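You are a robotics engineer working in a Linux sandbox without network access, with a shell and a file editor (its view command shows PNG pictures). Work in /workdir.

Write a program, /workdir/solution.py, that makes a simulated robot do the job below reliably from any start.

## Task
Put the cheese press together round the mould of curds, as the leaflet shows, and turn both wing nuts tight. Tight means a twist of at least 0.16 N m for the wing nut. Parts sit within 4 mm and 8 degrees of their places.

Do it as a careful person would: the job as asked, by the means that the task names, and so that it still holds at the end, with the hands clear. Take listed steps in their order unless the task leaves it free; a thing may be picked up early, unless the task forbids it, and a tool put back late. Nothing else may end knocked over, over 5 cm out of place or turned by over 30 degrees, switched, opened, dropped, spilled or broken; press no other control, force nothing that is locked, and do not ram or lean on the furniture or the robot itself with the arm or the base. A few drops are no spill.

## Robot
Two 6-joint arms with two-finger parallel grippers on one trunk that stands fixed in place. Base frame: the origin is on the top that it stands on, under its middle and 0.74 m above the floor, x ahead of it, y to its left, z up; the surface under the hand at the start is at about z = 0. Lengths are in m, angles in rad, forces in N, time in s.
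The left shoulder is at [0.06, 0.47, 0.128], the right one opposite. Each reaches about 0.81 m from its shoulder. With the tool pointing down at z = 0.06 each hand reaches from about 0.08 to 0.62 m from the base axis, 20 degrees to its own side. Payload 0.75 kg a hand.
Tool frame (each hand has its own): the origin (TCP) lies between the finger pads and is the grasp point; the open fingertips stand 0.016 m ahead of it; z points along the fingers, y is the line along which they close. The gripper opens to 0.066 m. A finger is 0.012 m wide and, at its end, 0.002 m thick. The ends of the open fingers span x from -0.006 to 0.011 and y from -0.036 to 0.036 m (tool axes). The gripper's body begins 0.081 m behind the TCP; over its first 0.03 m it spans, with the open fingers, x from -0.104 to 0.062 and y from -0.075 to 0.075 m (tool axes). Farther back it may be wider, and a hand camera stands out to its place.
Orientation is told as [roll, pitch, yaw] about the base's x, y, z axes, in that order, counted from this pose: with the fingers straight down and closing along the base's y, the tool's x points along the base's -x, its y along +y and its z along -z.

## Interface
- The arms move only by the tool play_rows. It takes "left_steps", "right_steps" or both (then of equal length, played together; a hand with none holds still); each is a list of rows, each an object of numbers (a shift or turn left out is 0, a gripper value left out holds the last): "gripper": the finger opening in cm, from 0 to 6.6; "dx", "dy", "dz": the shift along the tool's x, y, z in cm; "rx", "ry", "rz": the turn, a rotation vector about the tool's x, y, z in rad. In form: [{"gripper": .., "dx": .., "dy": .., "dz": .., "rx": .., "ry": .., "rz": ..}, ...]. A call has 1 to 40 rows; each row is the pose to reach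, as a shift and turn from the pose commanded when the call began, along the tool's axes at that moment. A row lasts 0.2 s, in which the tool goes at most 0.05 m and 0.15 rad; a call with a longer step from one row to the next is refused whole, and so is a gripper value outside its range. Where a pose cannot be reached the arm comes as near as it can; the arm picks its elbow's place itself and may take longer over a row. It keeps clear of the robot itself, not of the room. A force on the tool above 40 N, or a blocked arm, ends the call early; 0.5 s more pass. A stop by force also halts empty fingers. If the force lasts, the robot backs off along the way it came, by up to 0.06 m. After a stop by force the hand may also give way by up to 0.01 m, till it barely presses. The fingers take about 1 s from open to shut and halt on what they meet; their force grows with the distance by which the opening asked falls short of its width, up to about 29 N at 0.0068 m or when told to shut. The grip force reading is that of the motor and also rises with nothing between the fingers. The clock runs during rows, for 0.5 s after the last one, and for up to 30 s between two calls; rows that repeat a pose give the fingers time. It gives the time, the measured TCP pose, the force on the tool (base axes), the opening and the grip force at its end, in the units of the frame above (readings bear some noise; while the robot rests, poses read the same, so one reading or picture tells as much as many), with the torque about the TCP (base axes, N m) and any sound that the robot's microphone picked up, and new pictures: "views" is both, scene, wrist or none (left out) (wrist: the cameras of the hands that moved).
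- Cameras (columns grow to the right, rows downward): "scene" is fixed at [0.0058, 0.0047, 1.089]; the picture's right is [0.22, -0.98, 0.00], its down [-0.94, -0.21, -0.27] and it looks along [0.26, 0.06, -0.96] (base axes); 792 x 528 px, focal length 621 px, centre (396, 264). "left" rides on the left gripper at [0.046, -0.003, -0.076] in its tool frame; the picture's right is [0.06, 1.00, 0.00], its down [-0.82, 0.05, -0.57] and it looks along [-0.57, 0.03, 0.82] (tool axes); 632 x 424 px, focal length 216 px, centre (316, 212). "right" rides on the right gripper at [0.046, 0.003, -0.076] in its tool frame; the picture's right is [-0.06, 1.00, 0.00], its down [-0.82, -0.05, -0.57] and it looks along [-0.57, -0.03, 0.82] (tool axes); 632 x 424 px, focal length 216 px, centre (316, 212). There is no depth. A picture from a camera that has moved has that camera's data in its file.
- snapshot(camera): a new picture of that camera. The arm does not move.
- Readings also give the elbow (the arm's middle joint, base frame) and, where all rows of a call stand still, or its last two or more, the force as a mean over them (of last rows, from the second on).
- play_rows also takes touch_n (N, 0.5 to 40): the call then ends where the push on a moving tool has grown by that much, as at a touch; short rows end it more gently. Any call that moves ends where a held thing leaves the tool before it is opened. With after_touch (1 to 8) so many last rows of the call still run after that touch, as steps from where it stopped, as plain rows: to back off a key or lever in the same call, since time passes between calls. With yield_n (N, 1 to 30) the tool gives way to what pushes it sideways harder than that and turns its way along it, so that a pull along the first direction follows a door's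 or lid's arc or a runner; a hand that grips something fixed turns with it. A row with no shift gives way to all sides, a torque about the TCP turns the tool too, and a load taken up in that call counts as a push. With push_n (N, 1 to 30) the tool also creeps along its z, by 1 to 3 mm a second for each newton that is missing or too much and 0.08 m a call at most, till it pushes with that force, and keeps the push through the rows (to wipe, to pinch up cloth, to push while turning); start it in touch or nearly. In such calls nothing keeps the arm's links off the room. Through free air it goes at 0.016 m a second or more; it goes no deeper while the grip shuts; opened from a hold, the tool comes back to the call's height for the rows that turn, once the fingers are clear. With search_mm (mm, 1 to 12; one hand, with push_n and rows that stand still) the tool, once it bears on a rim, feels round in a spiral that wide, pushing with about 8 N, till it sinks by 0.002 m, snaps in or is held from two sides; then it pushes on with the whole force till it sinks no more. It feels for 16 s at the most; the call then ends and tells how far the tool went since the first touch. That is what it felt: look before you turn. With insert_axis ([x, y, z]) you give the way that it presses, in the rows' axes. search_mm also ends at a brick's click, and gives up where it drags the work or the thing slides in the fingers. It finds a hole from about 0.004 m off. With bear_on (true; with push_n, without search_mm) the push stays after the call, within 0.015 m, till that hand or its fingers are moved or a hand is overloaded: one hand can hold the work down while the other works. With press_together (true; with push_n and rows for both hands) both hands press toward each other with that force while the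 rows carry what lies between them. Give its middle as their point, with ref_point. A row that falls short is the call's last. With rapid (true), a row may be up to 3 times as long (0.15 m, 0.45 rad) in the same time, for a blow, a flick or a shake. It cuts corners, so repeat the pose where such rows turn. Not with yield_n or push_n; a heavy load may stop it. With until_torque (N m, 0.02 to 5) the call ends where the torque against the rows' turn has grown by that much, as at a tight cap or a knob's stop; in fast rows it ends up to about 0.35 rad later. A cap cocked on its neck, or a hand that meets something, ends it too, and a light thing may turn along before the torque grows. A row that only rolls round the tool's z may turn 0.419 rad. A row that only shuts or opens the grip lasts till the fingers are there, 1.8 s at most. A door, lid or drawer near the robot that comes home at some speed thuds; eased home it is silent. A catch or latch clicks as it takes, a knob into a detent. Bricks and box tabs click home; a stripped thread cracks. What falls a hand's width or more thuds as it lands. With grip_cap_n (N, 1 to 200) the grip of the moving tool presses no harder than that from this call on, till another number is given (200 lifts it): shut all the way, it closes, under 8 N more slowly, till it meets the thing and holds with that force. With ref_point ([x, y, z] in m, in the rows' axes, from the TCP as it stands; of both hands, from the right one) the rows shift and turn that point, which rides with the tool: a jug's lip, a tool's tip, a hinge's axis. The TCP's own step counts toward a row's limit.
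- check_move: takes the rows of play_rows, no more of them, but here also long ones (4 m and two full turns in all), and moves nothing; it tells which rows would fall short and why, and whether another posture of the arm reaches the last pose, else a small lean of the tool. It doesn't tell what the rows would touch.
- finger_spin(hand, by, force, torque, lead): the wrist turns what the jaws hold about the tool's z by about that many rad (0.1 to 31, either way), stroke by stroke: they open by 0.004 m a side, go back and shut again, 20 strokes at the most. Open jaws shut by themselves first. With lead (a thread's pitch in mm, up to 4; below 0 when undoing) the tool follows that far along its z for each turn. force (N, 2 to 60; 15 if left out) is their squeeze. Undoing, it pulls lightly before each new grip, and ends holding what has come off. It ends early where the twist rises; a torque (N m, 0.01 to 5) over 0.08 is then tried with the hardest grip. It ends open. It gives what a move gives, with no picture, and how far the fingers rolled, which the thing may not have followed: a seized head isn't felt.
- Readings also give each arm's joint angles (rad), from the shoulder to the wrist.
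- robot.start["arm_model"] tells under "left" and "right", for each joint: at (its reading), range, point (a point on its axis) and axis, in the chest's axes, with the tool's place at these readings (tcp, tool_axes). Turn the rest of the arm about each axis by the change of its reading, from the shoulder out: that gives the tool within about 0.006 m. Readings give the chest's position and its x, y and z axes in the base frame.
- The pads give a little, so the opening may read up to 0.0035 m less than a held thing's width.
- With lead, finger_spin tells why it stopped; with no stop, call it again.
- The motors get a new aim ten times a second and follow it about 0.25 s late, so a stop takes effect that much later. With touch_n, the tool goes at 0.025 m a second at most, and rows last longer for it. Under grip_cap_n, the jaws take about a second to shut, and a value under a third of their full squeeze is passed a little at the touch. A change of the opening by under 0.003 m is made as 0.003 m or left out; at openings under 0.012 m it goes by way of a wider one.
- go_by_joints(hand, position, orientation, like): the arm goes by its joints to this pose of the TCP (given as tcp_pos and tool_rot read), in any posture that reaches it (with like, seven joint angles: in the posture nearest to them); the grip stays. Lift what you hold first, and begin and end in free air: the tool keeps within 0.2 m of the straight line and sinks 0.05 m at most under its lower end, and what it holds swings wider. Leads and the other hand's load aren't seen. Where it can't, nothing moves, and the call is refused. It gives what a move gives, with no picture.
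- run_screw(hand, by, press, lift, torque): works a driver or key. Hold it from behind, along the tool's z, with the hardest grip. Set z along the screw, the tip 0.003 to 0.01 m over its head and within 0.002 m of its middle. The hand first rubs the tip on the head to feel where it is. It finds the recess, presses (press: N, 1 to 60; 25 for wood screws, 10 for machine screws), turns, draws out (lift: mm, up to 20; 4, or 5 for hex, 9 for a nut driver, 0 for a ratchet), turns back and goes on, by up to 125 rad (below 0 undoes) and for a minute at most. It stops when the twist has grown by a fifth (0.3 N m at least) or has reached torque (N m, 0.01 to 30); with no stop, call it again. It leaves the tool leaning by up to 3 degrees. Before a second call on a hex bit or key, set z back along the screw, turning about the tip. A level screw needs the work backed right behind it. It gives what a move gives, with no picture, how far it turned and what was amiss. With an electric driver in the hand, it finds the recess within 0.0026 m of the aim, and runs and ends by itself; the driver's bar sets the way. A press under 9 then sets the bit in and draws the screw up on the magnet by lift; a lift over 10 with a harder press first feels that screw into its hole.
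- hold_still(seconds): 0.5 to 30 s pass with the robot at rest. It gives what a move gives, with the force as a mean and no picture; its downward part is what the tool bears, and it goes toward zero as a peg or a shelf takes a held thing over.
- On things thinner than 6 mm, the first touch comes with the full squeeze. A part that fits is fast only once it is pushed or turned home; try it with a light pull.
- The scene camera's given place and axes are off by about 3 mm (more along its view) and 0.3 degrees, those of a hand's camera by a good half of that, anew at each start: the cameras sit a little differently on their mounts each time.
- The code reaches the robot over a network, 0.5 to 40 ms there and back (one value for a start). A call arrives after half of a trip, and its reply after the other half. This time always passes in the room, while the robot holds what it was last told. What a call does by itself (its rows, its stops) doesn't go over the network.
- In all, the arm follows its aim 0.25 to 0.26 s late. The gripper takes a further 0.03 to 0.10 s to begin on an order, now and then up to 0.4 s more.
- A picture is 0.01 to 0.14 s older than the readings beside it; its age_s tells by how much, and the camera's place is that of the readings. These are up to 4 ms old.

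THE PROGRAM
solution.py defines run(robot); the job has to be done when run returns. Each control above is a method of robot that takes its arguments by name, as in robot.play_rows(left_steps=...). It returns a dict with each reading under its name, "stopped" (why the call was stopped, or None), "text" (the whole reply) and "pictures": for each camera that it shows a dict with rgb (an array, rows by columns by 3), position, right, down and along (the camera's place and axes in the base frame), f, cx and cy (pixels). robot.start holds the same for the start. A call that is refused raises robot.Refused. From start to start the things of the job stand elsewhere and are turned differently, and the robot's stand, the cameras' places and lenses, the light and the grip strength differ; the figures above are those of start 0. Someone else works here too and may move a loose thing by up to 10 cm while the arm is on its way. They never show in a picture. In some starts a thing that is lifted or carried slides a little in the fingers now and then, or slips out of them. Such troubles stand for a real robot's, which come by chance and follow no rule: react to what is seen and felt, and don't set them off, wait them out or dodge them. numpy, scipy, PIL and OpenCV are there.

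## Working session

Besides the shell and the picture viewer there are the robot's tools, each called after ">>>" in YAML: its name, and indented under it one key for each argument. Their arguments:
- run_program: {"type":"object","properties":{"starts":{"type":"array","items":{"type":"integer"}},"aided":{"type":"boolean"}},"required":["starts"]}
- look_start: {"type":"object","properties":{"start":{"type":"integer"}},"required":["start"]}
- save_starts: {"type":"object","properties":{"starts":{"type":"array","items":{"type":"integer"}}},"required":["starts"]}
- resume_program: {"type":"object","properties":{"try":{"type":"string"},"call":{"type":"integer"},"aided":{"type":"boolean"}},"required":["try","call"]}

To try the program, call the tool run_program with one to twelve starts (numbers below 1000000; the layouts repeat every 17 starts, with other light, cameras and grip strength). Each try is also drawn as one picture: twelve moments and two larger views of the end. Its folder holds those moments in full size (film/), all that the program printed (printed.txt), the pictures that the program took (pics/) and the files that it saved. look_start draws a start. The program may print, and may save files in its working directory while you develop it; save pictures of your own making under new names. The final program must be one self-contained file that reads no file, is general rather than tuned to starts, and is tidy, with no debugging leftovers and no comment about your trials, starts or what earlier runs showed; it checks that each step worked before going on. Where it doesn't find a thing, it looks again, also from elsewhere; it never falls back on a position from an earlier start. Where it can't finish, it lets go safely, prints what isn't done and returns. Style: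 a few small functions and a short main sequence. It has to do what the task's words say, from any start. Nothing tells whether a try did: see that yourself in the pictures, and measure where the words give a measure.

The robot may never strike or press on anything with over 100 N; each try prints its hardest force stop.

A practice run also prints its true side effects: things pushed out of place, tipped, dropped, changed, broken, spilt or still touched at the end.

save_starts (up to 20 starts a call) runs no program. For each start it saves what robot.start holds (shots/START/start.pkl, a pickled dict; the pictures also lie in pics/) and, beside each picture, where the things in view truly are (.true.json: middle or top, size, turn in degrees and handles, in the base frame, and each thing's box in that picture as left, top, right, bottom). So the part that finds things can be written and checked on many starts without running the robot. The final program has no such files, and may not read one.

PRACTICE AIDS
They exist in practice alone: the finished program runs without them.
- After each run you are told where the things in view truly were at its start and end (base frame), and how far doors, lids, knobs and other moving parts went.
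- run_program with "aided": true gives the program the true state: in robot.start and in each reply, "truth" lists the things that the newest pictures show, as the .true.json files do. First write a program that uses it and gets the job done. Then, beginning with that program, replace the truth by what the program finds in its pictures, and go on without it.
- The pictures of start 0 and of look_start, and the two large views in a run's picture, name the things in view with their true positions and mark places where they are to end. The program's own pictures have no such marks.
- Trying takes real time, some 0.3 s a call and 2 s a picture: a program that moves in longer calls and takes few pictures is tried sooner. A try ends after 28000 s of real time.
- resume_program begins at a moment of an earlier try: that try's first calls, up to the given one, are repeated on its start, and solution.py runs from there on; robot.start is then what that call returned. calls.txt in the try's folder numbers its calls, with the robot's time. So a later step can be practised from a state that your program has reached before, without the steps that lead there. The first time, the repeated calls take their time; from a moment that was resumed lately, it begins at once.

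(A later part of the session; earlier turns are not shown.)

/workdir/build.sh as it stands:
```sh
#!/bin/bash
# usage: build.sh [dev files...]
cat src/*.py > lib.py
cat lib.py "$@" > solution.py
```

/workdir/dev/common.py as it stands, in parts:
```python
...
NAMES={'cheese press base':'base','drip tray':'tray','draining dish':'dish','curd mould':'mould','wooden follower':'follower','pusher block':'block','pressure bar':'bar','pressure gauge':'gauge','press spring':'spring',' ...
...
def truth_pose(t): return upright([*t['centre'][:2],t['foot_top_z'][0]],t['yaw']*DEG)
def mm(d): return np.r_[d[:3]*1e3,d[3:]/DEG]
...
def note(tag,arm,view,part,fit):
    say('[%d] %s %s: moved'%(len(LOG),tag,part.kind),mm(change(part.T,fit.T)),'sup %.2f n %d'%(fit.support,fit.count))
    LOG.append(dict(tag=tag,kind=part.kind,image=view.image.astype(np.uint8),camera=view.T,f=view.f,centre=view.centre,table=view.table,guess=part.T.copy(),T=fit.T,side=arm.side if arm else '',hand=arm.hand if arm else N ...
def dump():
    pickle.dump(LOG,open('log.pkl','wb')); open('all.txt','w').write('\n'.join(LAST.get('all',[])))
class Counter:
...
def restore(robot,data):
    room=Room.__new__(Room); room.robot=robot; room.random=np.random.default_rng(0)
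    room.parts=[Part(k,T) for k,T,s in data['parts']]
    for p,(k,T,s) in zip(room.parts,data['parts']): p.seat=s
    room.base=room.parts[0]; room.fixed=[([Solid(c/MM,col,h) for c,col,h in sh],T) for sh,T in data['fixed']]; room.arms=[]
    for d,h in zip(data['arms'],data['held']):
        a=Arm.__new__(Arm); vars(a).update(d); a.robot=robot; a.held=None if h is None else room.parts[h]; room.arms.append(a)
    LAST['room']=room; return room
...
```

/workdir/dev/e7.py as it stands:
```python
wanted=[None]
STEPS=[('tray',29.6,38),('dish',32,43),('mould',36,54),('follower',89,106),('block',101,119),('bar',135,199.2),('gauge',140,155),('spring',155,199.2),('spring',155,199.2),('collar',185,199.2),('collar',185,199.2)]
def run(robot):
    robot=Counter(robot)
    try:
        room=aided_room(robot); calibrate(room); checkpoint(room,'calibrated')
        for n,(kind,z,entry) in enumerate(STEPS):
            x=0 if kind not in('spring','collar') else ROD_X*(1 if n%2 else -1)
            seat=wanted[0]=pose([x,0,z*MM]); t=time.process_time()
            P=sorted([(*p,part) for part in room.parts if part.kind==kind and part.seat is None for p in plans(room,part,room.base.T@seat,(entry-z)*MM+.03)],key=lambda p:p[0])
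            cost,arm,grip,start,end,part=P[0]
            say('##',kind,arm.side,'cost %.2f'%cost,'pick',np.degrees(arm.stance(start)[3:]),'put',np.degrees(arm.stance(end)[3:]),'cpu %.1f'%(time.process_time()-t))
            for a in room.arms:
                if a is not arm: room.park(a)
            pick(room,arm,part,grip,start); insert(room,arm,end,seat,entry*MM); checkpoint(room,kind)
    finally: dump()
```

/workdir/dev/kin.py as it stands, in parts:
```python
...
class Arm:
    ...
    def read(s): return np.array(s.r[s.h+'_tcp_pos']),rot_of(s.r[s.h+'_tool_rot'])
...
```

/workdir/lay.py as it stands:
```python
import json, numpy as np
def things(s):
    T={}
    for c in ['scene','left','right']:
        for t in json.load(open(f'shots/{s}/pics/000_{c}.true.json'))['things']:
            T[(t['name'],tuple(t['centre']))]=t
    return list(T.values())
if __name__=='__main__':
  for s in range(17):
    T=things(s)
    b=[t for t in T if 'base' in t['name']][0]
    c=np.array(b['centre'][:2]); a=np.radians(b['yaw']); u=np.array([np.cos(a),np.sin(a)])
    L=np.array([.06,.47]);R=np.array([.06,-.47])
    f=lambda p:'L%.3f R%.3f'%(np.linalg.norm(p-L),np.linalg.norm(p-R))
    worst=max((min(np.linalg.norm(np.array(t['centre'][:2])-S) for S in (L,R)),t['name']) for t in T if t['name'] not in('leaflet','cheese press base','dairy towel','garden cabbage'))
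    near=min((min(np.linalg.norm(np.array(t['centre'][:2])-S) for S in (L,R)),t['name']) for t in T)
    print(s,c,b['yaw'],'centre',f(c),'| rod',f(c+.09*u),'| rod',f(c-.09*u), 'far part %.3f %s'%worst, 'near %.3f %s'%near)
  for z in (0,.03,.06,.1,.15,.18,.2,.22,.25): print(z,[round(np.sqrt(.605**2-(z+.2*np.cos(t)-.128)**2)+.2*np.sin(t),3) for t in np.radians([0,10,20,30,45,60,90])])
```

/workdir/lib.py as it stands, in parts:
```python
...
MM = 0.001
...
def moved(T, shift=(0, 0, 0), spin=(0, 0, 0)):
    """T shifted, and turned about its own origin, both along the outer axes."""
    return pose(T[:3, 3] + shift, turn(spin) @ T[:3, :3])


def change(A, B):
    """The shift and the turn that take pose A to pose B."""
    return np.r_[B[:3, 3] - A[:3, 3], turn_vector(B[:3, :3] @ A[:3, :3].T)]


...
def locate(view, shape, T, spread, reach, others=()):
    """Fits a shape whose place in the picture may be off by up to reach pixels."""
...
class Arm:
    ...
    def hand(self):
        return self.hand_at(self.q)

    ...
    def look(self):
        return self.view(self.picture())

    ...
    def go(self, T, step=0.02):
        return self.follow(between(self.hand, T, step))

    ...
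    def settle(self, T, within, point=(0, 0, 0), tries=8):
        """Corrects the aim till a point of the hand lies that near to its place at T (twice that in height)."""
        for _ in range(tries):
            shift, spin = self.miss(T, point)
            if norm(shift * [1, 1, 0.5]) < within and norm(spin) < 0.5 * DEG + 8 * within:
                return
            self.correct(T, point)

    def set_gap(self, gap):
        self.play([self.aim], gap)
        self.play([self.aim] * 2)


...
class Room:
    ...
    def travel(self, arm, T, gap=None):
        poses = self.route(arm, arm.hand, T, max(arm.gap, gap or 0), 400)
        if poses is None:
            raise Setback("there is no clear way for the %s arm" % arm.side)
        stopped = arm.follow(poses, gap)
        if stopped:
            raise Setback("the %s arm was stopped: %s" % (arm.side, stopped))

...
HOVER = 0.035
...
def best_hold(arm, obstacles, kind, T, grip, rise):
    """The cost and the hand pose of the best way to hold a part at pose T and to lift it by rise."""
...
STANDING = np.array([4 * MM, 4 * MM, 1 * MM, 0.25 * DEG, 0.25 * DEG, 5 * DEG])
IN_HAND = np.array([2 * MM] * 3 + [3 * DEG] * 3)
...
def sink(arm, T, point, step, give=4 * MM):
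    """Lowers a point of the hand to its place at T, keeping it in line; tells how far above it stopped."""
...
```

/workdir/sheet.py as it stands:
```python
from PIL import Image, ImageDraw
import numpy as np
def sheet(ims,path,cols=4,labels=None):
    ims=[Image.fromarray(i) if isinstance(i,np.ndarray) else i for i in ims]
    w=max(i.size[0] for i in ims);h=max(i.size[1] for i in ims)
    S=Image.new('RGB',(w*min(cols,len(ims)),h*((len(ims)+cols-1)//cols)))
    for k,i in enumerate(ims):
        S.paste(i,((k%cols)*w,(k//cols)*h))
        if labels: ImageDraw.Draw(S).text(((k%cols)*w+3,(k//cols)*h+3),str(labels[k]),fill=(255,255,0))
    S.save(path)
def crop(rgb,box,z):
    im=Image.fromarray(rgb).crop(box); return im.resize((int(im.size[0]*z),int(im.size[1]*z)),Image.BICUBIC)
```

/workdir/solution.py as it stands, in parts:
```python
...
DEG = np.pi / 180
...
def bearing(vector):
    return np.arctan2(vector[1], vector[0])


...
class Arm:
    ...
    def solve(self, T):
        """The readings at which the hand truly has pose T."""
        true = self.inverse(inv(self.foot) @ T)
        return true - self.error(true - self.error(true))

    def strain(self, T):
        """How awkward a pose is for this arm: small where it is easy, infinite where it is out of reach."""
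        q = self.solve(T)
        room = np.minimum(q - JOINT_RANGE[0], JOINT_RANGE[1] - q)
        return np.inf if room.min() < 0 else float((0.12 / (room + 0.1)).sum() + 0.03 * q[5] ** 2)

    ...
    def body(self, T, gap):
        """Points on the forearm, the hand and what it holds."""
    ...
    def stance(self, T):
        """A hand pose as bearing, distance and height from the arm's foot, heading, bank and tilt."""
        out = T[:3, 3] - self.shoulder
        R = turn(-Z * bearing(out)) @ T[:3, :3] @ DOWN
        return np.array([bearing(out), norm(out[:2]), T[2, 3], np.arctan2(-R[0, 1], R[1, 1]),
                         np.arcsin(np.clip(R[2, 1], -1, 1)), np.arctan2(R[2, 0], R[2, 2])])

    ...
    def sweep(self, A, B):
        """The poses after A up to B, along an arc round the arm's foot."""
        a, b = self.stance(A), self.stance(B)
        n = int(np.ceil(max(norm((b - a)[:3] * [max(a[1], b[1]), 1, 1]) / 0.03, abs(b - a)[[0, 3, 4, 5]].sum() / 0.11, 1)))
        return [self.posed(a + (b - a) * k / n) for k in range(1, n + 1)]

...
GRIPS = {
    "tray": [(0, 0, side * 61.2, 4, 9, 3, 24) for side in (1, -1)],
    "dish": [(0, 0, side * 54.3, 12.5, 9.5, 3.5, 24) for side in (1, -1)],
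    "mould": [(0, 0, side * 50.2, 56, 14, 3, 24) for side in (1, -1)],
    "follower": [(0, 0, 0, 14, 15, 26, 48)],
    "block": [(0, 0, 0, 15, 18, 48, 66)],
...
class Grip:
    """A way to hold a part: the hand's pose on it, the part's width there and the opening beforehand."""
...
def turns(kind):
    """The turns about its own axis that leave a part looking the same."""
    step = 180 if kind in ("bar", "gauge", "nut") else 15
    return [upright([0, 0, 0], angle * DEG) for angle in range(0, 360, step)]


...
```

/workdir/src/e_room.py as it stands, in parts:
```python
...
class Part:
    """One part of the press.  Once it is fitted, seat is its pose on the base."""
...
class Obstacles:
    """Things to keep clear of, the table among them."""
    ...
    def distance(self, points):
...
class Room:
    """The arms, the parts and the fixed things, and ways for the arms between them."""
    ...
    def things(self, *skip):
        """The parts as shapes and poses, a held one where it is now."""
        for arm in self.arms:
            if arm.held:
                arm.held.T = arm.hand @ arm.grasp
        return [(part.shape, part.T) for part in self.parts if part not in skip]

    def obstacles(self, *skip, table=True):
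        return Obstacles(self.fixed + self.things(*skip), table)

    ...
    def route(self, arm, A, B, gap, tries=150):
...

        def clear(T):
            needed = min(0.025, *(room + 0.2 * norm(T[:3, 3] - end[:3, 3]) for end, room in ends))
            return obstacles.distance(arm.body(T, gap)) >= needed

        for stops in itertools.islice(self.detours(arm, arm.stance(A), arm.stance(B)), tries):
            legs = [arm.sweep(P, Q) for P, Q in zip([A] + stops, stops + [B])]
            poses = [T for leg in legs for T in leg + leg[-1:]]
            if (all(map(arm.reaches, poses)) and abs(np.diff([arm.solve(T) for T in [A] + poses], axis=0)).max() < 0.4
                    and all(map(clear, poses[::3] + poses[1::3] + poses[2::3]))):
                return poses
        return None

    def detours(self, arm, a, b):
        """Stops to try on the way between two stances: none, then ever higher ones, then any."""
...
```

```bash
cd /workdir && python - <<'E'
s=open('src/e_room.py').read()
s=s.replace('''        def clear(T):
            needed = min(0.025, *(room + 0.2 * norm(T[:3, 3] - end[:3, 3]) for end, room in ends))
            return obstacles.distance(arm.body(T, gap)) >= needed

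        for stops in itertools.islice(self.detours(arm, arm.stance(A), arm.stance(B)), tries):
            legs = [arm.sweep(P, Q) for P, Q in zip([A] + stops, stops + [B])]
            poses = [T for leg in legs for T in leg + leg[-1:]]
            if (all(map(arm.reaches, poses)) and abs(np.diff([arm.solve(T) for T in [A] + poses], axis=0)).max() < 0.4
                    and all(map(clear, poses[::3] + poses[1::3] + poses[2::3]))):
                return poses
        return None
''','''        def clear(T):
            needed = min(margin, *(room + 0.2 * norm(T[:3, 3] - end[:3, 3]) for end, room in ends))
            return obstacles.distance(arm.body(T, gap)) >= needed

        for margin, count in ((0.025, 20), (0.015, tries)):
            for stops in itertools.islice(self.detours(arm, arm.stance(A), arm.stance(B)), count):
                legs = [arm.sweep(P, Q) for P, Q in zip([A] + stops, stops + [B])]
                poses = [T for leg in legs for T in leg + leg[-1:]]
                if (all(map(clear, poses[::-3])) and all(map(arm.reaches, poses)) and all(map(clear, poses))
                        and abs(np.diff([arm.solve(T) for T in [A] + poses], axis=0)).max() < 0.4):
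                    return poses
        return None
''')
open('src/e_room.py','w').write(s)
E
./build.sh dev/common.py dev/e7.py; cat > t2.py <<'E'
from solution import *
from lay import things
import sys
class Fake:
    def __init__(s,start): s.start=start
for s in (13,4,8):
    room=Room(Fake(pickle.load(open(f'shots/{s}/start.pkl','rb'))))
    for t in things(s):
        if t['name'] in NAMES: room.parts.append(Part(NAMES[t['name']],truth_pose(t)))
    bar=[p for p in room.parts if p.kind=='bar'][0]; print(s,bar.T[:2,3],bearing(bar.T[:,0])/DEG)
    for arm in room.arms:
        for tw in turns('bar'):
            H=bar.T@tw@Grip(0,*GRIPS['bar'][0]).T; b=arm.body(H,.048)
            print(arm.side,'%.1f'%arm.strain(H),[(k,round(Obstacles([th],False).distance(b)*1e3)) for k,th in [(p.kind,(p.shape,p.T)) for p in room.parts if p is not bar]+list(enumerate(room.fixed)) if Obstacles([th],False).distance(b)<.01])
E
python t2.py
```

```text
13 [0.12 0.06] -91.0
left 0.5 [('base', 6)]
left 1.8 [('base', 6)]
right inf [('base', 6)]
right 0.7 [('base', 6)]
4 [0.26 0.09] -87.0
left 0.5 [('base', 6)]
left 1.0 [('base', 6)]
right 2.2 [('base', 6)]
right inf [('base', 6)]
8 [ 0.16 -0.07] -91.0
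left 0.8 [('base', -3)]
left 1.7 [('base', -3)]
right 1.3 [('base', -3)]
right 0.5 [('base', -3)]
```

>>> run_program:
  starts: [14]
  aided: true

```text
start 14: the program crashed; ended at 139 s after 64 calls; force stops 0; side effects: none; picture: runs/010_start14/film.png
truly, at the start (base frame, m): cheese press base middle [0.205, 0.041, 0.1], turned -97.0 degrees; drip tray middle [0.373, 0.204, 0.007], turned -91.0 degrees; draining dish middle [0.202, 0.266, 0.011], turned -88.0 degrees; curd mould middle [0.146, -0.204, 0.035], turned -7.0 degrees; wooden follower middle [0.308, -0.406, 0.015], turned -114.0 degrees; pusher block middle [0.315, -0.169, 0.017], turned -9.0 degrees; pressure bar middle [0.339, -0.002, 0.01], turned -83.0 degrees; pressure gauge middle [0.305, 0.375, 0.036], turned -90.0 degrees; press spring middle [0.061, 0.053, 0.015], turned 67.0 degrees; brass collar middle [-0.001, 0.223, 0.004], turned 152.0 degrees; press spring middle [0.058, -0.172, 0.015], turned -69.0 degrees; brass collar middle [0.006, -0.127, 0.004], turned -168.0 degrees; wing nut middle [0.096, 0.22, 0.008], turned 95.0 degrees; wing nut middle [0.196, -0.367, 0.008], turned -16.0 degrees; leaflet middle [0.593, -0.007, 0.133], turned -90.0 degrees; dairy towel middle [0.58, -0.37, 0.008], turned -82.0 degrees
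truly, at the end (base frame, m): cheese press base middle [0.205, 0.041, 0.1], turned -97.0 degrees; drip tray middle [0.371, 0.202, 0.007], turned -91.0 degrees; draining dish middle [0.202, 0.266, 0.011], turned -88.0 degrees; curd mould middle [0.146, -0.204, 0.035], turned -7.0 degrees; wooden follower middle [0.308, -0.406, 0.015], turned -114.0 degrees; pusher block middle [0.315, -0.169, 0.017], turned -9.0 degrees; pressure bar middle [0.339, -0.002, 0.01], turned -83.0 degrees; press spring middle [0.061, 0.053, 0.015], turned 67.0 degrees; brass collar middle [-0.001, 0.223, 0.004], turned 152.0 degrees; press spring middle [0.058, -0.172, 0.015], turned -69.0 degrees; brass collar middle [0.006, -0.127, 0.004], turned -168.0 degrees; wing nut middle [0.096, 0.22, 0.008], turned 95.0 degrees; wing nut middle [0.196, -0.367, 0.008], turned -16.0 degrees; leaflet middle [0.593, -0.007, 0.133], turned -90.0 degrees; dairy towel middle [0.58, -0.37, 0.008], turned -82.0 degrees
== checkpoint calibrated call 53
## tray left cost 1.98 pick [17.43  0.    0.  ] put [-34.23   0.     0.  ] cpu 0.8
[0] pick tray: moved [0.78 2.49 1.06 0.   0.08 0.52] sup 0.89 n 210
at grasp [ 0.12 -0.71  0.24 -0.17 -0.09 -0.04]
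gap 0.0027 0.003
lifted, gap 0.0 force [-0.5 -0.3 -5.3]
Traceback (most recent call last):
  File "solution.py", line 1042, in run
    pick(room,arm,part,grip,start); insert(room,arm,end,seat,entry*MM); checkpoint(room,kind)
                                    ~~~~~~^^^^^^^^^^^^^^^^^^^^^^^^^^^^
  File "solution.py", line 938, in insert
    room.travel(arm, room.base.T @ moved(over, Z * 0.03) @ inv(arm.grasp))
    ~~~~~~~~~~~^^^^^^^^^^^^^^^^^^^^^^^^^^^^^^^^^^^^^^^^^^^^^^^^^^^^^^^^^^^
  File "solution.py", line 725, in travel
    raise Setback("the %s arm was stopped: %s" % (arm.side, stopped))
<run_path>.Setback: the left arm was stopped: stopped in row 1 (left hand): the held thing left the tool; the commanded pose is now the measured one
```

```bash
cd /workdir && ls runs/010_start14/film runs/010_start14/pics | tail -32 | tr '\n' ' '; tail -13 runs/010_start14/calls.txt; cat runs/010_start14/all.txt | tail -9; python -c "
from dbg import *
F=sorted(glob.glob('runs/010_start14/film/*')); G=sorted(glob.glob('runs/009_start13/film/*'))
ims=[Image.open(f).convert('RGB') for f in F[-2:]+G[-2:]]; print([i.size for i in ims]); sheet([i.resize((800,int(800*i.size[1]/i.size[0]))) for i in ims],'v/a.png',cols=2)"
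```

```text
030_left.json 030_left.png 032_left.json 032_left.png 037_right.json 037_right.png 039_right.json 039_right.png 042_right.json 042_right.png 044_right.json 044_right.png 047_right.json 047_right.png 050_right.json 050_right.png 052_right.json 052_right.png 055_right.json 055_right.png 058_right.json 058_right.png 060_right.json 060_right.png 063_right.json 063_right.png 065_right.json 065_right.png 068_right.json 068_right.png 072_left.json 072_left.png 52 121.3 s snapshot
53 126.1 s play_rows
54 130.8 s play_rows
55 130.8 s snapshot
56 131.8 s play_rows
57 132.5 s play_rows
58 133.2 s play_rows
59 134.0 s play_rows
60 134.7 s play_rows
61 135.8 s play_rows
62 136.7 s play_rows
63 138.0 s play_rows
64 138.9 s play_rows
== checkpoint calibrated call 53
## tray left cost 1.98 pick [17.43  0.    0.  ] put [-34.23   0.     0.  ] cpu 0.8
[0] pick tray: moved [0.78 2.49 1.06 0.   0.08 0.52] sup 0.89 n 210
   sink [ 0.23 -0.84 -7.35] lag 0.0 [ 1.  -1.2  2.8]
   sink [ 0.27 -0.5  -3.17] lag 0.0 [ 0.4 -1.2  2.1]
   sink [ 0.12 -0.71  0.24] lag 0.0 [-0.5 -1.8  2.2]
at grasp [ 0.12 -0.71  0.24 -0.17 -0.09 -0.04]
gap 0.0027 0.003
lifted, gap 0.0 force [-0.5 -0.3 -5.3][(640, 400), (640, 400), (640, 400), (640, 400)]
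```

View /workdir/v/a.png

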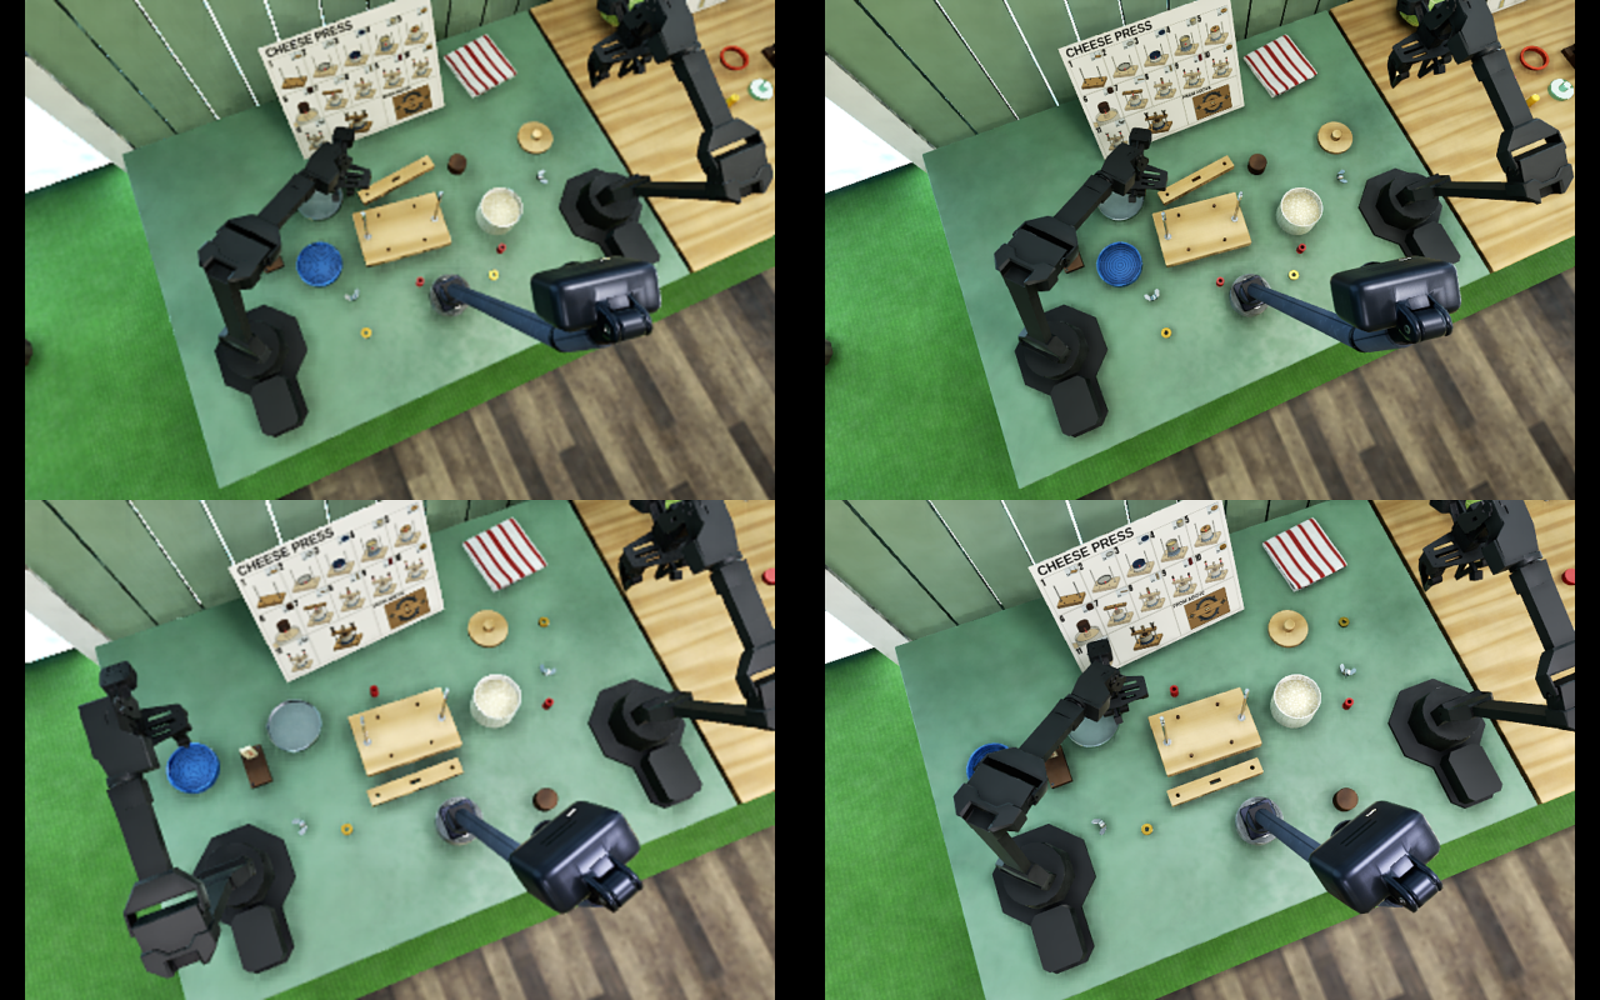

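```bash
cd /workdir && cat > mk.sh <<'E'
#!/bin/bash
# usage: mk.sh run_dir call devfile...   (embeds the saved state for resume_program)
python - "$1" "$2" > dev/_state.py <<'P'
import sys,base64,zlib
print("import base64,zlib\nSTATE=pickle.loads(zlib.decompress(base64.b64decode(%r)))\nCALL0=%s"%(base64.b64encode(zlib.compress(open('runs/%s/state_%s.pkl'%tuple(sys.argv[1:]),'rb').read())),sys.argv[2]))
P
shift 2; ./build.sh dev/common.py dev/_state.py "$@"
E
chmod +x mk.sh; cat > dev/e8.py <<'E'
def run(robot):
    robot=Counter(robot); robot.n=CALL0; room=restore(robot,STATE); arm=room.arms[0]
    try:
      for kind,low in (('tray',4),('tray',4),('tray',2.5),('dish',12.5),('mould',56)):
        part=[p for p in room.parts if p.kind==kind][0]; arm=room.arms[kind=='mould']
        g=list(GRIPS[kind][1]); g[3]=low; grip=Grip(0,*g); c,hand=best_hold(arm,room.obstacles(part,table=False),kind,part.T,grip,HOVER)
        on=inv(part.T)@hand; room.travel(arm,moved(hand,Z*HOVER),grip.opening); v=arm.look(); f=locate(v,part.shape,part.T,STANDING,20); part.T=moved(part.T,f.T[:3,3]-part.T[:3,3]); hand=part.T@on
        arm.go(moved(hand,Z*.012)); arm.settle(moved(hand,Z*.01),1.5*MM); sink(arm,hand,(0,0,0),3*MM); print(kind,'miss',mm(change(arm.hand,hand)),'z',part.T[2,3]*1e3,arm.force)
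        arm.set_gap(0.); G=inv(arm.hand)@part.T; H=arm.hand
        for dz in (0,.004,.01,.02,.035,.035):
            s=arm.go(moved(H,Z*dz),.01) if dz else None; r=robot.last; v=arm.look(); f=locate(v,part.shape,arm.hand@G,IN_HAND*2,12)
            print('  dz %.1f gap %.1f gf %s'%((arm.hand[2,3]-H[2,3])*1e3,arm.gap*1e3,r.get(arm.side+'_gripper_force')),'in hand',mm(change(G,inv(arm.hand)@f.T))[:5],'%.2f'%f.support,arm.force,arm.torque,s)
        note('x',arm,v,part,f)
        arm.go(H,.01); arm.set_gap(.024); arm.go(moved(H,Z*HOVER))
    finally: dump()
E
./mk.sh 010_start14 53 dev/e8.py
```

```text
(no output)
```

>>> resume_program:
  try: "010_start14"
  call: 53
  aided: true

```text
start 14: the program ran to its end; ended at 224 s after 134 calls; force stops 0; side effects: none; picture: runs/011_start14/film.png
truly, at the start (base frame, m): cheese press base middle [0.205, 0.041, 0.1], turned -97.0 degrees; drip tray middle [0.373, 0.204, 0.007], turned -91.0 degrees; draining dish middle [0.202, 0.266, 0.011], turned -88.0 degrees; curd mould middle [0.146, -0.204, 0.035], turned -7.0 degrees; wooden follower middle [0.308, -0.406, 0.015], turned -114.0 degrees; pusher block middle [0.315, -0.169, 0.017], turned -9.0 degrees; pressure bar middle [0.339, -0.002, 0.01], turned -83.0 degrees; pressure gauge middle [0.305, 0.375, 0.036], turned -90.0 degrees; press spring middle [0.061, 0.053, 0.015], turned 67.0 degrees; brass collar middle [-0.001, 0.223, 0.004], turned 152.0 degrees; press spring middle [0.058, -0.172, 0.015], turned -69.0 degrees; brass collar middle [0.006, -0.127, 0.004], turned -168.0 degrees; wing nut middle [0.096, 0.22, 0.008], turned 95.0 degrees; wing nut middle [0.196, -0.367, 0.008], turned -16.0 degrees; leaflet middle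 [0.593, -0.007, 0.133], turned -90.0 degrees; dairy towel middle [0.58, -0.37, 0.008], turned -82.0 degrees
truly, at the end (base frame, m): cheese press base middle [0.205, 0.041, 0.1], turned -97.0 degrees; drip tray middle [0.369, 0.194, 0.007], turned -92.0 degrees; draining dish middle [0.202, 0.27, 0.011], turned -86.0 degrees; curd mould middle [0.147, -0.208, 0.035], turned -5.0 degrees; wooden follower middle [0.308, -0.406, 0.015], turned -114.0 degrees; pusher block middle [0.315, -0.169, 0.017], turned -9.0 degrees; pressure bar middle [0.339, -0.002, 0.01], turned -83.0 degrees; pressure gauge middle [0.305, 0.375, 0.036], turned -90.0 degrees; press spring middle [0.061, 0.053, 0.015], turned 67.0 degrees; brass collar middle [-0.001, 0.223, 0.004], turned 152.0 degrees; press spring middle [0.058, -0.172, 0.015], turned -69.0 degrees; brass collar middle [0.006, -0.127, 0.004], turned -168.0 degrees; wing nut middle [0.096, 0.22, 0.008], turned 95.0 degrees; wing nut middle [0.196, -0.367, 0.008], turned -16.0 degrees; dairy towel middle [0.58, -0.37, 0.008], turned -82.0 degrees; leaflet middle [0.593, -0.007, 0.133], turned -90.0 degrees
30
tray miss [-0.68  1.06 -6.14 -0.01  0.04 -0.04] z 1.0133759629117758 [-4.   5.8  1.9]
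  dz 0.0 gap 2.3 gf 32.8 in hand [-1.13  0.12  1.66 -0.76  0.05] 0.74 [-3.2  4.9  1.3] [-0.04 -0.13 -0.02] None
  dz 3.1 gap 2.3 gf 32.5 in hand [-2.31 -0.56 -0.19  0.08 -3.04] 0.54 [-0.2  0.  -5.5] [ 0.01 -0.05  0.15] None
  dz 9.3 gap 2.3 gf 32.8 in hand [-1.21  0.91  2.68 -3.64  1.52] 0.50 [-0.2 -0.2 -6.8] [-0.15 -0.01  0.01] None
  dz 18.8 gap 2.3 gf 32.9 in hand [-1.31  1.06  3.23 -3.8   1.29] 0.52 [ 0.2 -1.8 -7.3] [-0.2   0.05 -0.04] None
  dz 33.6 gap 2.3 gf 33.0 in hand [-1.43  1.13  2.84 -4.06  0.9 ] 0.50 [-0.3 -0.3 -6.8] [-0.19  0.03 -0.04] None
  dz 32.5 gap 2.3 gf 32.9 in hand [-1.5   1.05  3.26 -3.58  0.62] 0.50 [ 7.7 -9.3 -3.3] [-0.06  0.1  -0.07] None
[2] x tray: moved [ 1.84  1.54 29.6   3.65 -1.41  0.5 ] sup 0.50 n 140
dish miss [ 0.59 -1.05  0.76 -0.06 -0.11  0.23] z 1.081470037616363 [-0.7  0.5  3.1]
  dz 0.0 gap 3.0 gf 33.4 in hand [ 2.43 -0.31  1.24 -1.04  0.33] 0.76 [0.  1.3 4.6] [ 0.04  0.   -0.06] None
  dz 3.7 gap 3.0 gf 33.1 in hand [ 2.51 -0.13  2.06 -1.03  0.62] 0.76 [-1.1  0.3 -6.3] [-0.11  0.05  0.08] None
  dz 9.3 gap 3.0 gf 32.6 in hand [ 2.5  -0.14  2.15 -0.95  0.63] 0.74 [ 0.3  0.3 -6.1] [-0.07  0.    0.  ] None
  dz 18.4 gap 3.0 gf 32.5 in hand [ 2.47 -0.18  2.15 -0.88  0.62] 0.75 [ 0.7  0.9 -6.5] [-0.1   0.06 -0.07] None
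  dz 33.3 gap 3.0 gf 32.8 in hand [ 2.16 -0.64  1.25 -0.4   0.04] 0.76 [ 0.7  0.  -5.9] [-0.09  0.06 -0.07] None
  dz 33.7 gap 3.0 gf 33.5 in hand [ 2.42 -0.23  2.19 -0.74  0.59] 0.76 [-1.3 -0.2 -6. ] [-0.06 -0.07  0.11] None
[3] x dish: moved [-0.41  2.23 31.35  0.51 -0.51  2.69] sup 0.76 n 205
mould miss [ 0.09  0.29  0.35 -0.1   0.05  0.  ] z 1.856689792317118 [2.4 0.7 3.3]
  dz 0.0 gap 3.0 gf 32.4 in hand [ 0.48 -0.24  0.54  0.38 -0.05] 0.71 [ 2.7 -0.5  4.1] [-0.08  0.09  0.  ] None
  dz 3.6 gap 3.0 gf 33.3 in hand [ 0.69 -0.84  1.05  0.94 -0.07] 0.70 [  1.7  -0.3 -10.6] [ 0.05 -0.19  0.05] None
  dz 10.4 gap 3.4 gf 32.7 in hand [ 0.75 -0.96  1.21  1.05 -0.06] 0.72 [ 1.7 -0.6 -9.8] [ 0.04 -0.17  0.01] None
  dz 21.0 gap 3.4 gf 33.2 in hand [ 0.77 -0.98  1.18  1.06 -0.04] 0.71 [  1.3  -0.4 -10.1] [ 0.02 -0.16  0.04] None
  dz 36.2 gap 3.4 gf 33.1 in hand [ 0.71 -1.06  1.09  1.15 -0.13] 0.72 [ 0.9  0.6 -9.5] [-0.02 -0.31  0.05] None
  dz 35.1 gap 3.4 gf 33.1 in hand [ 0.71 -1.06  1.23  1.14 -0.1 ] 0.72 [ 3.1  7.4 -4.1] [-0.19 -0.13  0.03] None
[4] x mould: moved [ 3.19 -4.2  33.28 -0.81 -1.72  2.06] sup 0.72 n 224
```

```bash
cd /workdir && ls && wc -l src/*.py dev/*.py && cat build.sh mk.sh
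```

```text
an1.py
an10.py
an11.py
an12.py
an13.py
an14.py
an15.py
an16.py
an17.py
an18.py
an19.py
an2.py
an20.py
an21.py
an22.py
an3.py
an4.py
an5.py
an6.py
an7.py
an8.py
an9.py
build.sh
dbg.py
dev
fit11.pkl
fit16.pkl
fit3.pkl
fit4.pkl
fit5.pkl
lay.py
lib.py
mk.sh
pics
runs
sheet.py
shots
solution.py
src
start0
t1.py
t2.py
v
   90 src/a_geo.py
   94 src/b_shapes.py
  191 src/c_sight.py
  241 src/d_arm.py
  115 src/e_room.py
   67 src/f_calibrate.py
  178 src/h_handle.py
    3 dev/_state.py
   51 dev/common.py
   28 dev/e1.py
   27 dev/e2.py
   26 dev/e3.py
   44 dev/e5.py
   12 dev/e6.py
   16 dev/e7.py
   15 dev/e8.py
   63 dev/kin.py
   82 dev/vis.py
 1343 total
#!/bin/bash
# usage: build.sh [dev files...]
cat src/*.py > lib.py
cat lib.py "$@" > solution.py
#!/bin/bash
# usage: mk.sh run_dir call devfile...   (embeds the saved state for resume_program)
python - "$1" "$2" > dev/_state.py <<'P'
import sys,base64,zlib
print("import base64,zlib\nSTATE=pickle.loads(zlib.decompress(base64.b64decode(%r)))\nCALL0=%s"%(base64.b64encode(zlib.compress(open('runs/%s/state_%s.pkl'%tuple(sys.argv[1:]),'rb').read())),sys.argv[2]))
P
shift 2; ./build.sh dev/common.py dev/_state.py "$@"
```

```bash
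cd /workdir && cat src/a_geo.py src/b_shapes.py
```

```text
"""Puts the cheese press together as its leaflet shows and turns both wing nuts tight.

Every part is modelled as a few convex solids.  The same models serve to find the parts in the
pictures, to calibrate the arms and to plan moves that touch nothing.  Poses are 4 x 4 matrices.
"""
import itertools

import cv2
import numpy as np
from numpy.linalg import inv, norm
from scipy.ndimage import gaussian_filter1d
from scipy.optimize import least_squares
from scipy.spatial import ConvexHull

MM = 0.001
DEG = np.pi / 180
X, Y, Z = np.eye(3)
DOWN = np.diag([-1.0, 1.0, -1.0])


class Setback(Exception):
    """A step did not work out; it may be tried again."""


# ---------------------------------------------------------------- geometry

def turn(vector):
    return cv2.Rodrigues(np.asarray(vector, float))[0]


def turn_vector(R):
    axis = np.array([R[2, 1] - R[1, 2], R[0, 2] - R[2, 0], R[1, 0] - R[0, 1]]) / 2
    angle = np.arctan2(norm(axis), (np.trace(R) - 1) / 2)
    return cv2.Rodrigues(R)[0].ravel() if angle > 3 else axis / np.sinc(angle / np.pi)


def pose(position=(0, 0, 0), R=None):
    T = np.eye(4)
    T[:3, 3] = position
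    if R is not None:
        T[:3, :3] = R
    return T


def upright(position, yaw=0.0):
    return pose(position, turn(Z * yaw))


def moved(T, shift=(0, 0, 0), spin=(0, 0, 0)):
    """T shifted, and turned about its own origin, both along the outer axes."""
    return pose(T[:3, 3] + shift, turn(spin) @ T[:3, :3])


def change(A, B):
    """The shift and the turn that take pose A to pose B."""
    return np.r_[B[:3, 3] - A[:3, 3], turn_vector(B[:3, :3] @ A[:3, :3].T)]


def between(A, B, step=0.03, swing=0.1):
    """Evenly spaced poses after A up to B."""
    d = change(A, B)
    n = int(max(1, np.ceil(norm(d[:3]) / step), np.ceil(norm(d[3:]) / swing)))
    return [moved(A, d[:3] * k / n, d[3:] * k / n) for k in range(1, n + 1)]


def apply(T, points):
    return np.asarray(points) @ T[:3, :3].T + T[:3, 3]


def unit(vector):
    return vector / norm(vector)


def wrap(angle, period=2 * np.pi):
    return (angle + period / 2) % period - period / 2


def bearing(vector):
    return np.arctan2(vector[1], vector[0])


def lean(T):
    """The angle between a pose's z axis and the vertical."""
    return np.arccos(np.clip(T[2, 2], -1, 1))


def levelled(T, height):
    return upright([T[0, 3], T[1, 3], height], bearing(T[:, 0]))


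# ---------------------------------------------------------------- the parts (lengths in mm)

# Colours as log(red / green) and log(blue / green) relative to the table, with their spreads.
COLOURS = {
    "table": (0.0, 0.0, 0.09, 0.08), "wood": (0.42, -0.18, 0.13, 0.16),
    "dark wood": (0.56, -0.05, 0.16, 0.14), "tin": (0.12, 0.22, 0.16, 0.10),
    "blue": (-0.40, 0.70, 0.40, 0.30), "white": (0.27, 0.10, 0.11, 0.13),
    "cream": (0.31, -0.02, 0.10, 0.13), "red": (1.40, 0.08, 0.55, 0.30),
    "brass": (0.36, -0.75, 0.20, 0.42), "steel": (0.20, 0.20, 0.16, 0.12),
}


class Solid:
    """A convex piece of a part.  A hole only shows its outline; it hides and blocks nothing."""

    def __init__(self, corners, colour=None, hole=False):
        self.corners = np.array(corners, float) * MM
        self.colour, self.hole = colour, hole
        if not hole:
            self.planes = np.unique(ConvexHull(self.corners).equations.round(7), axis=0)


def ring(radius, z, at=(0, 0)):
    a = np.linspace(0, 2 * np.pi, 48 if radius > 20 else 24, endpoint=False)
    return np.c_[at[0] + radius * np.cos(a), at[1] + radius * np.sin(a), z + 0 * a]


def drum(colour, *levels, at=(0, 0)):
    """A round solid through the given (radius, height) levels."""
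    return Solid(np.vstack([ring(r, z, at) for r, z in levels]), colour)


def box(colour, xs, ys, zs, hole=False):
    return Solid(list(itertools.product(xs, ys, zs)), colour, hole)


def mouth(colour, radius, z, at=(0, 0)):
    return Solid(ring(radius, z, at), colour, hole=True)


def finger(side, back, gap=0.0):
    """The last part of one finger, from its tip to that far behind the tool's origin."""
    corners = [(PAD_X + x * (7.6 - 0.17 * z), side * (gap / 2 + y * (10.8 - 0.55 * z)), z)
               for x in (-1, 1) for y in (0, 1) for z in (16, -back)]
    return Solid(corners, "black")


def wing(side):
    corners = [(7, 2.4), (11.6, 2.4), (20.1, 14), (18.5, 22), (12.6, 22), (7, 11)]
    return Solid([(side * x, y, z) for x, z in corners for y in (-1.5, 1.5)], "steel")


def skin(shape, spacing):
    """Points spread over a shape's surface."""
    points = []
    for solid in shape:
        for a, b, c in [] if solid.hole else solid.corners[ConvexHull(solid.corners).simplices]:
            steps = np.linspace(0, 1, int(2 * max(norm(a - b), norm(b - c), norm(c - a)) / spacing) + 2)
            points += [a + u * (b - a) + v * (c - a) for u in steps for v in steps if u + v < 1.001]
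    points = np.array(points)
    points = points[np.argsort(-norm(points - points.mean(0), axis=1))]
    return points[np.unique(np.round(points / spacing), axis=0, return_index=True)[1]]


PAD_X = 2.5
FINGERS = {side: [finger(side, 58)] for side in (1, -1)}
FINGER_SKIN = skin([finger(1, 58), box(None, (-24, 28), (0, 42), (-80, -52))], 0.008)
HAND_SKIN = skin([box(None, (-38, 36), (-77, 77), (-105, -75)), box(None, (-38, 30), (-46, 46), (-225, -105)),
                  box(None, (-108, -38), (-26, 26), (-138, -93)), box(None, (30, 62), (-13, 13), (-102, -72))], 0.013)

ROD_X, ROD_TOP = 88 * MM, 199.2 * MM
ROD = [drum(None, (3.75, z0), (3.75, z1)) for z0, z1 in ((31, 75), (75, 120), (120, 160))] + \
      [drum("steel", (3.7, 160), (3.7, 198.5), (3, 199.2)), drum("steel", (8.5, 29.6), (8.5, 31))]
BASE = [box("wood", (-111.5, 111.5), (-71.7, 71.7), (4.9, 29.6))] + \
       [Solid(solid.corners / MM + X * x, solid.colour) for solid in ROD for x in (-88, 88)] + \
       [drum("dark wood", (3.45, 29.6), (3.45, 38.1), at=(x, y)) for x in (-47.35, 47.35) for y in (-47.35, 47.35)]
SHAPES = {
    "base": BASE,
    "tray": [drum("tin", (61.5, 0), (63, 13)), mouth("tin", 59.8, 13)],
    "dish": [drum("blue", (56, 0), (56.2, 22)), mouth("blue", 52.2, 22)],
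    "mould": [drum("white", (51.6, 0), (51.6, 70)), mouth("white", 48.8, 70)],
    "follower": [drum("wood", (47.5, 0), (47.5, 11.5)), drum("wood", (12.9, 11.5), (12.9, 29)), mouth(None, 12.9, 29)],
    "block": [drum("dark wood", (24, 0), (24, 32.5))],
    "bar": [box("wood", (-108, 108), (-18, 18), (0, 20)), box("wood", (-12.7, 12.7), (-4.7, 4.7), (20,), hole=True),
            mouth("wood", 4.7, 20, (88, 0)), mouth("wood", 4.7, 20, (-88, 0))],
    "gauge": [box("cream", (-12, 12), (-4.1, 4.1), (0, 68))],
    "spring": [drum("red", (9.45, 0), (9.45, 30)), mouth("red", 4.85, 30)],
    "collar": [drum("brass", (12.25, 0), (12.25, 7.8)), mouth("brass", 4.65, 7.3)],
    "nut": [drum("steel", (7.5, 0), (7.5, 10.8)), wing(1), wing(-1)],
}
HOLDER = [box("dark wood", (-23, 23), (-92, 18), (-2, 12))]
ARM_FOOT = [drum(None, (r, 0), (r, z)) for r, z in ((112, 30), (85, 90), (68, 200))]
CAMERA_POST = [drum(None, (52, 0), (52, 60)), box(None, (-150, 25), (-25, 25), (0, 900))]
```

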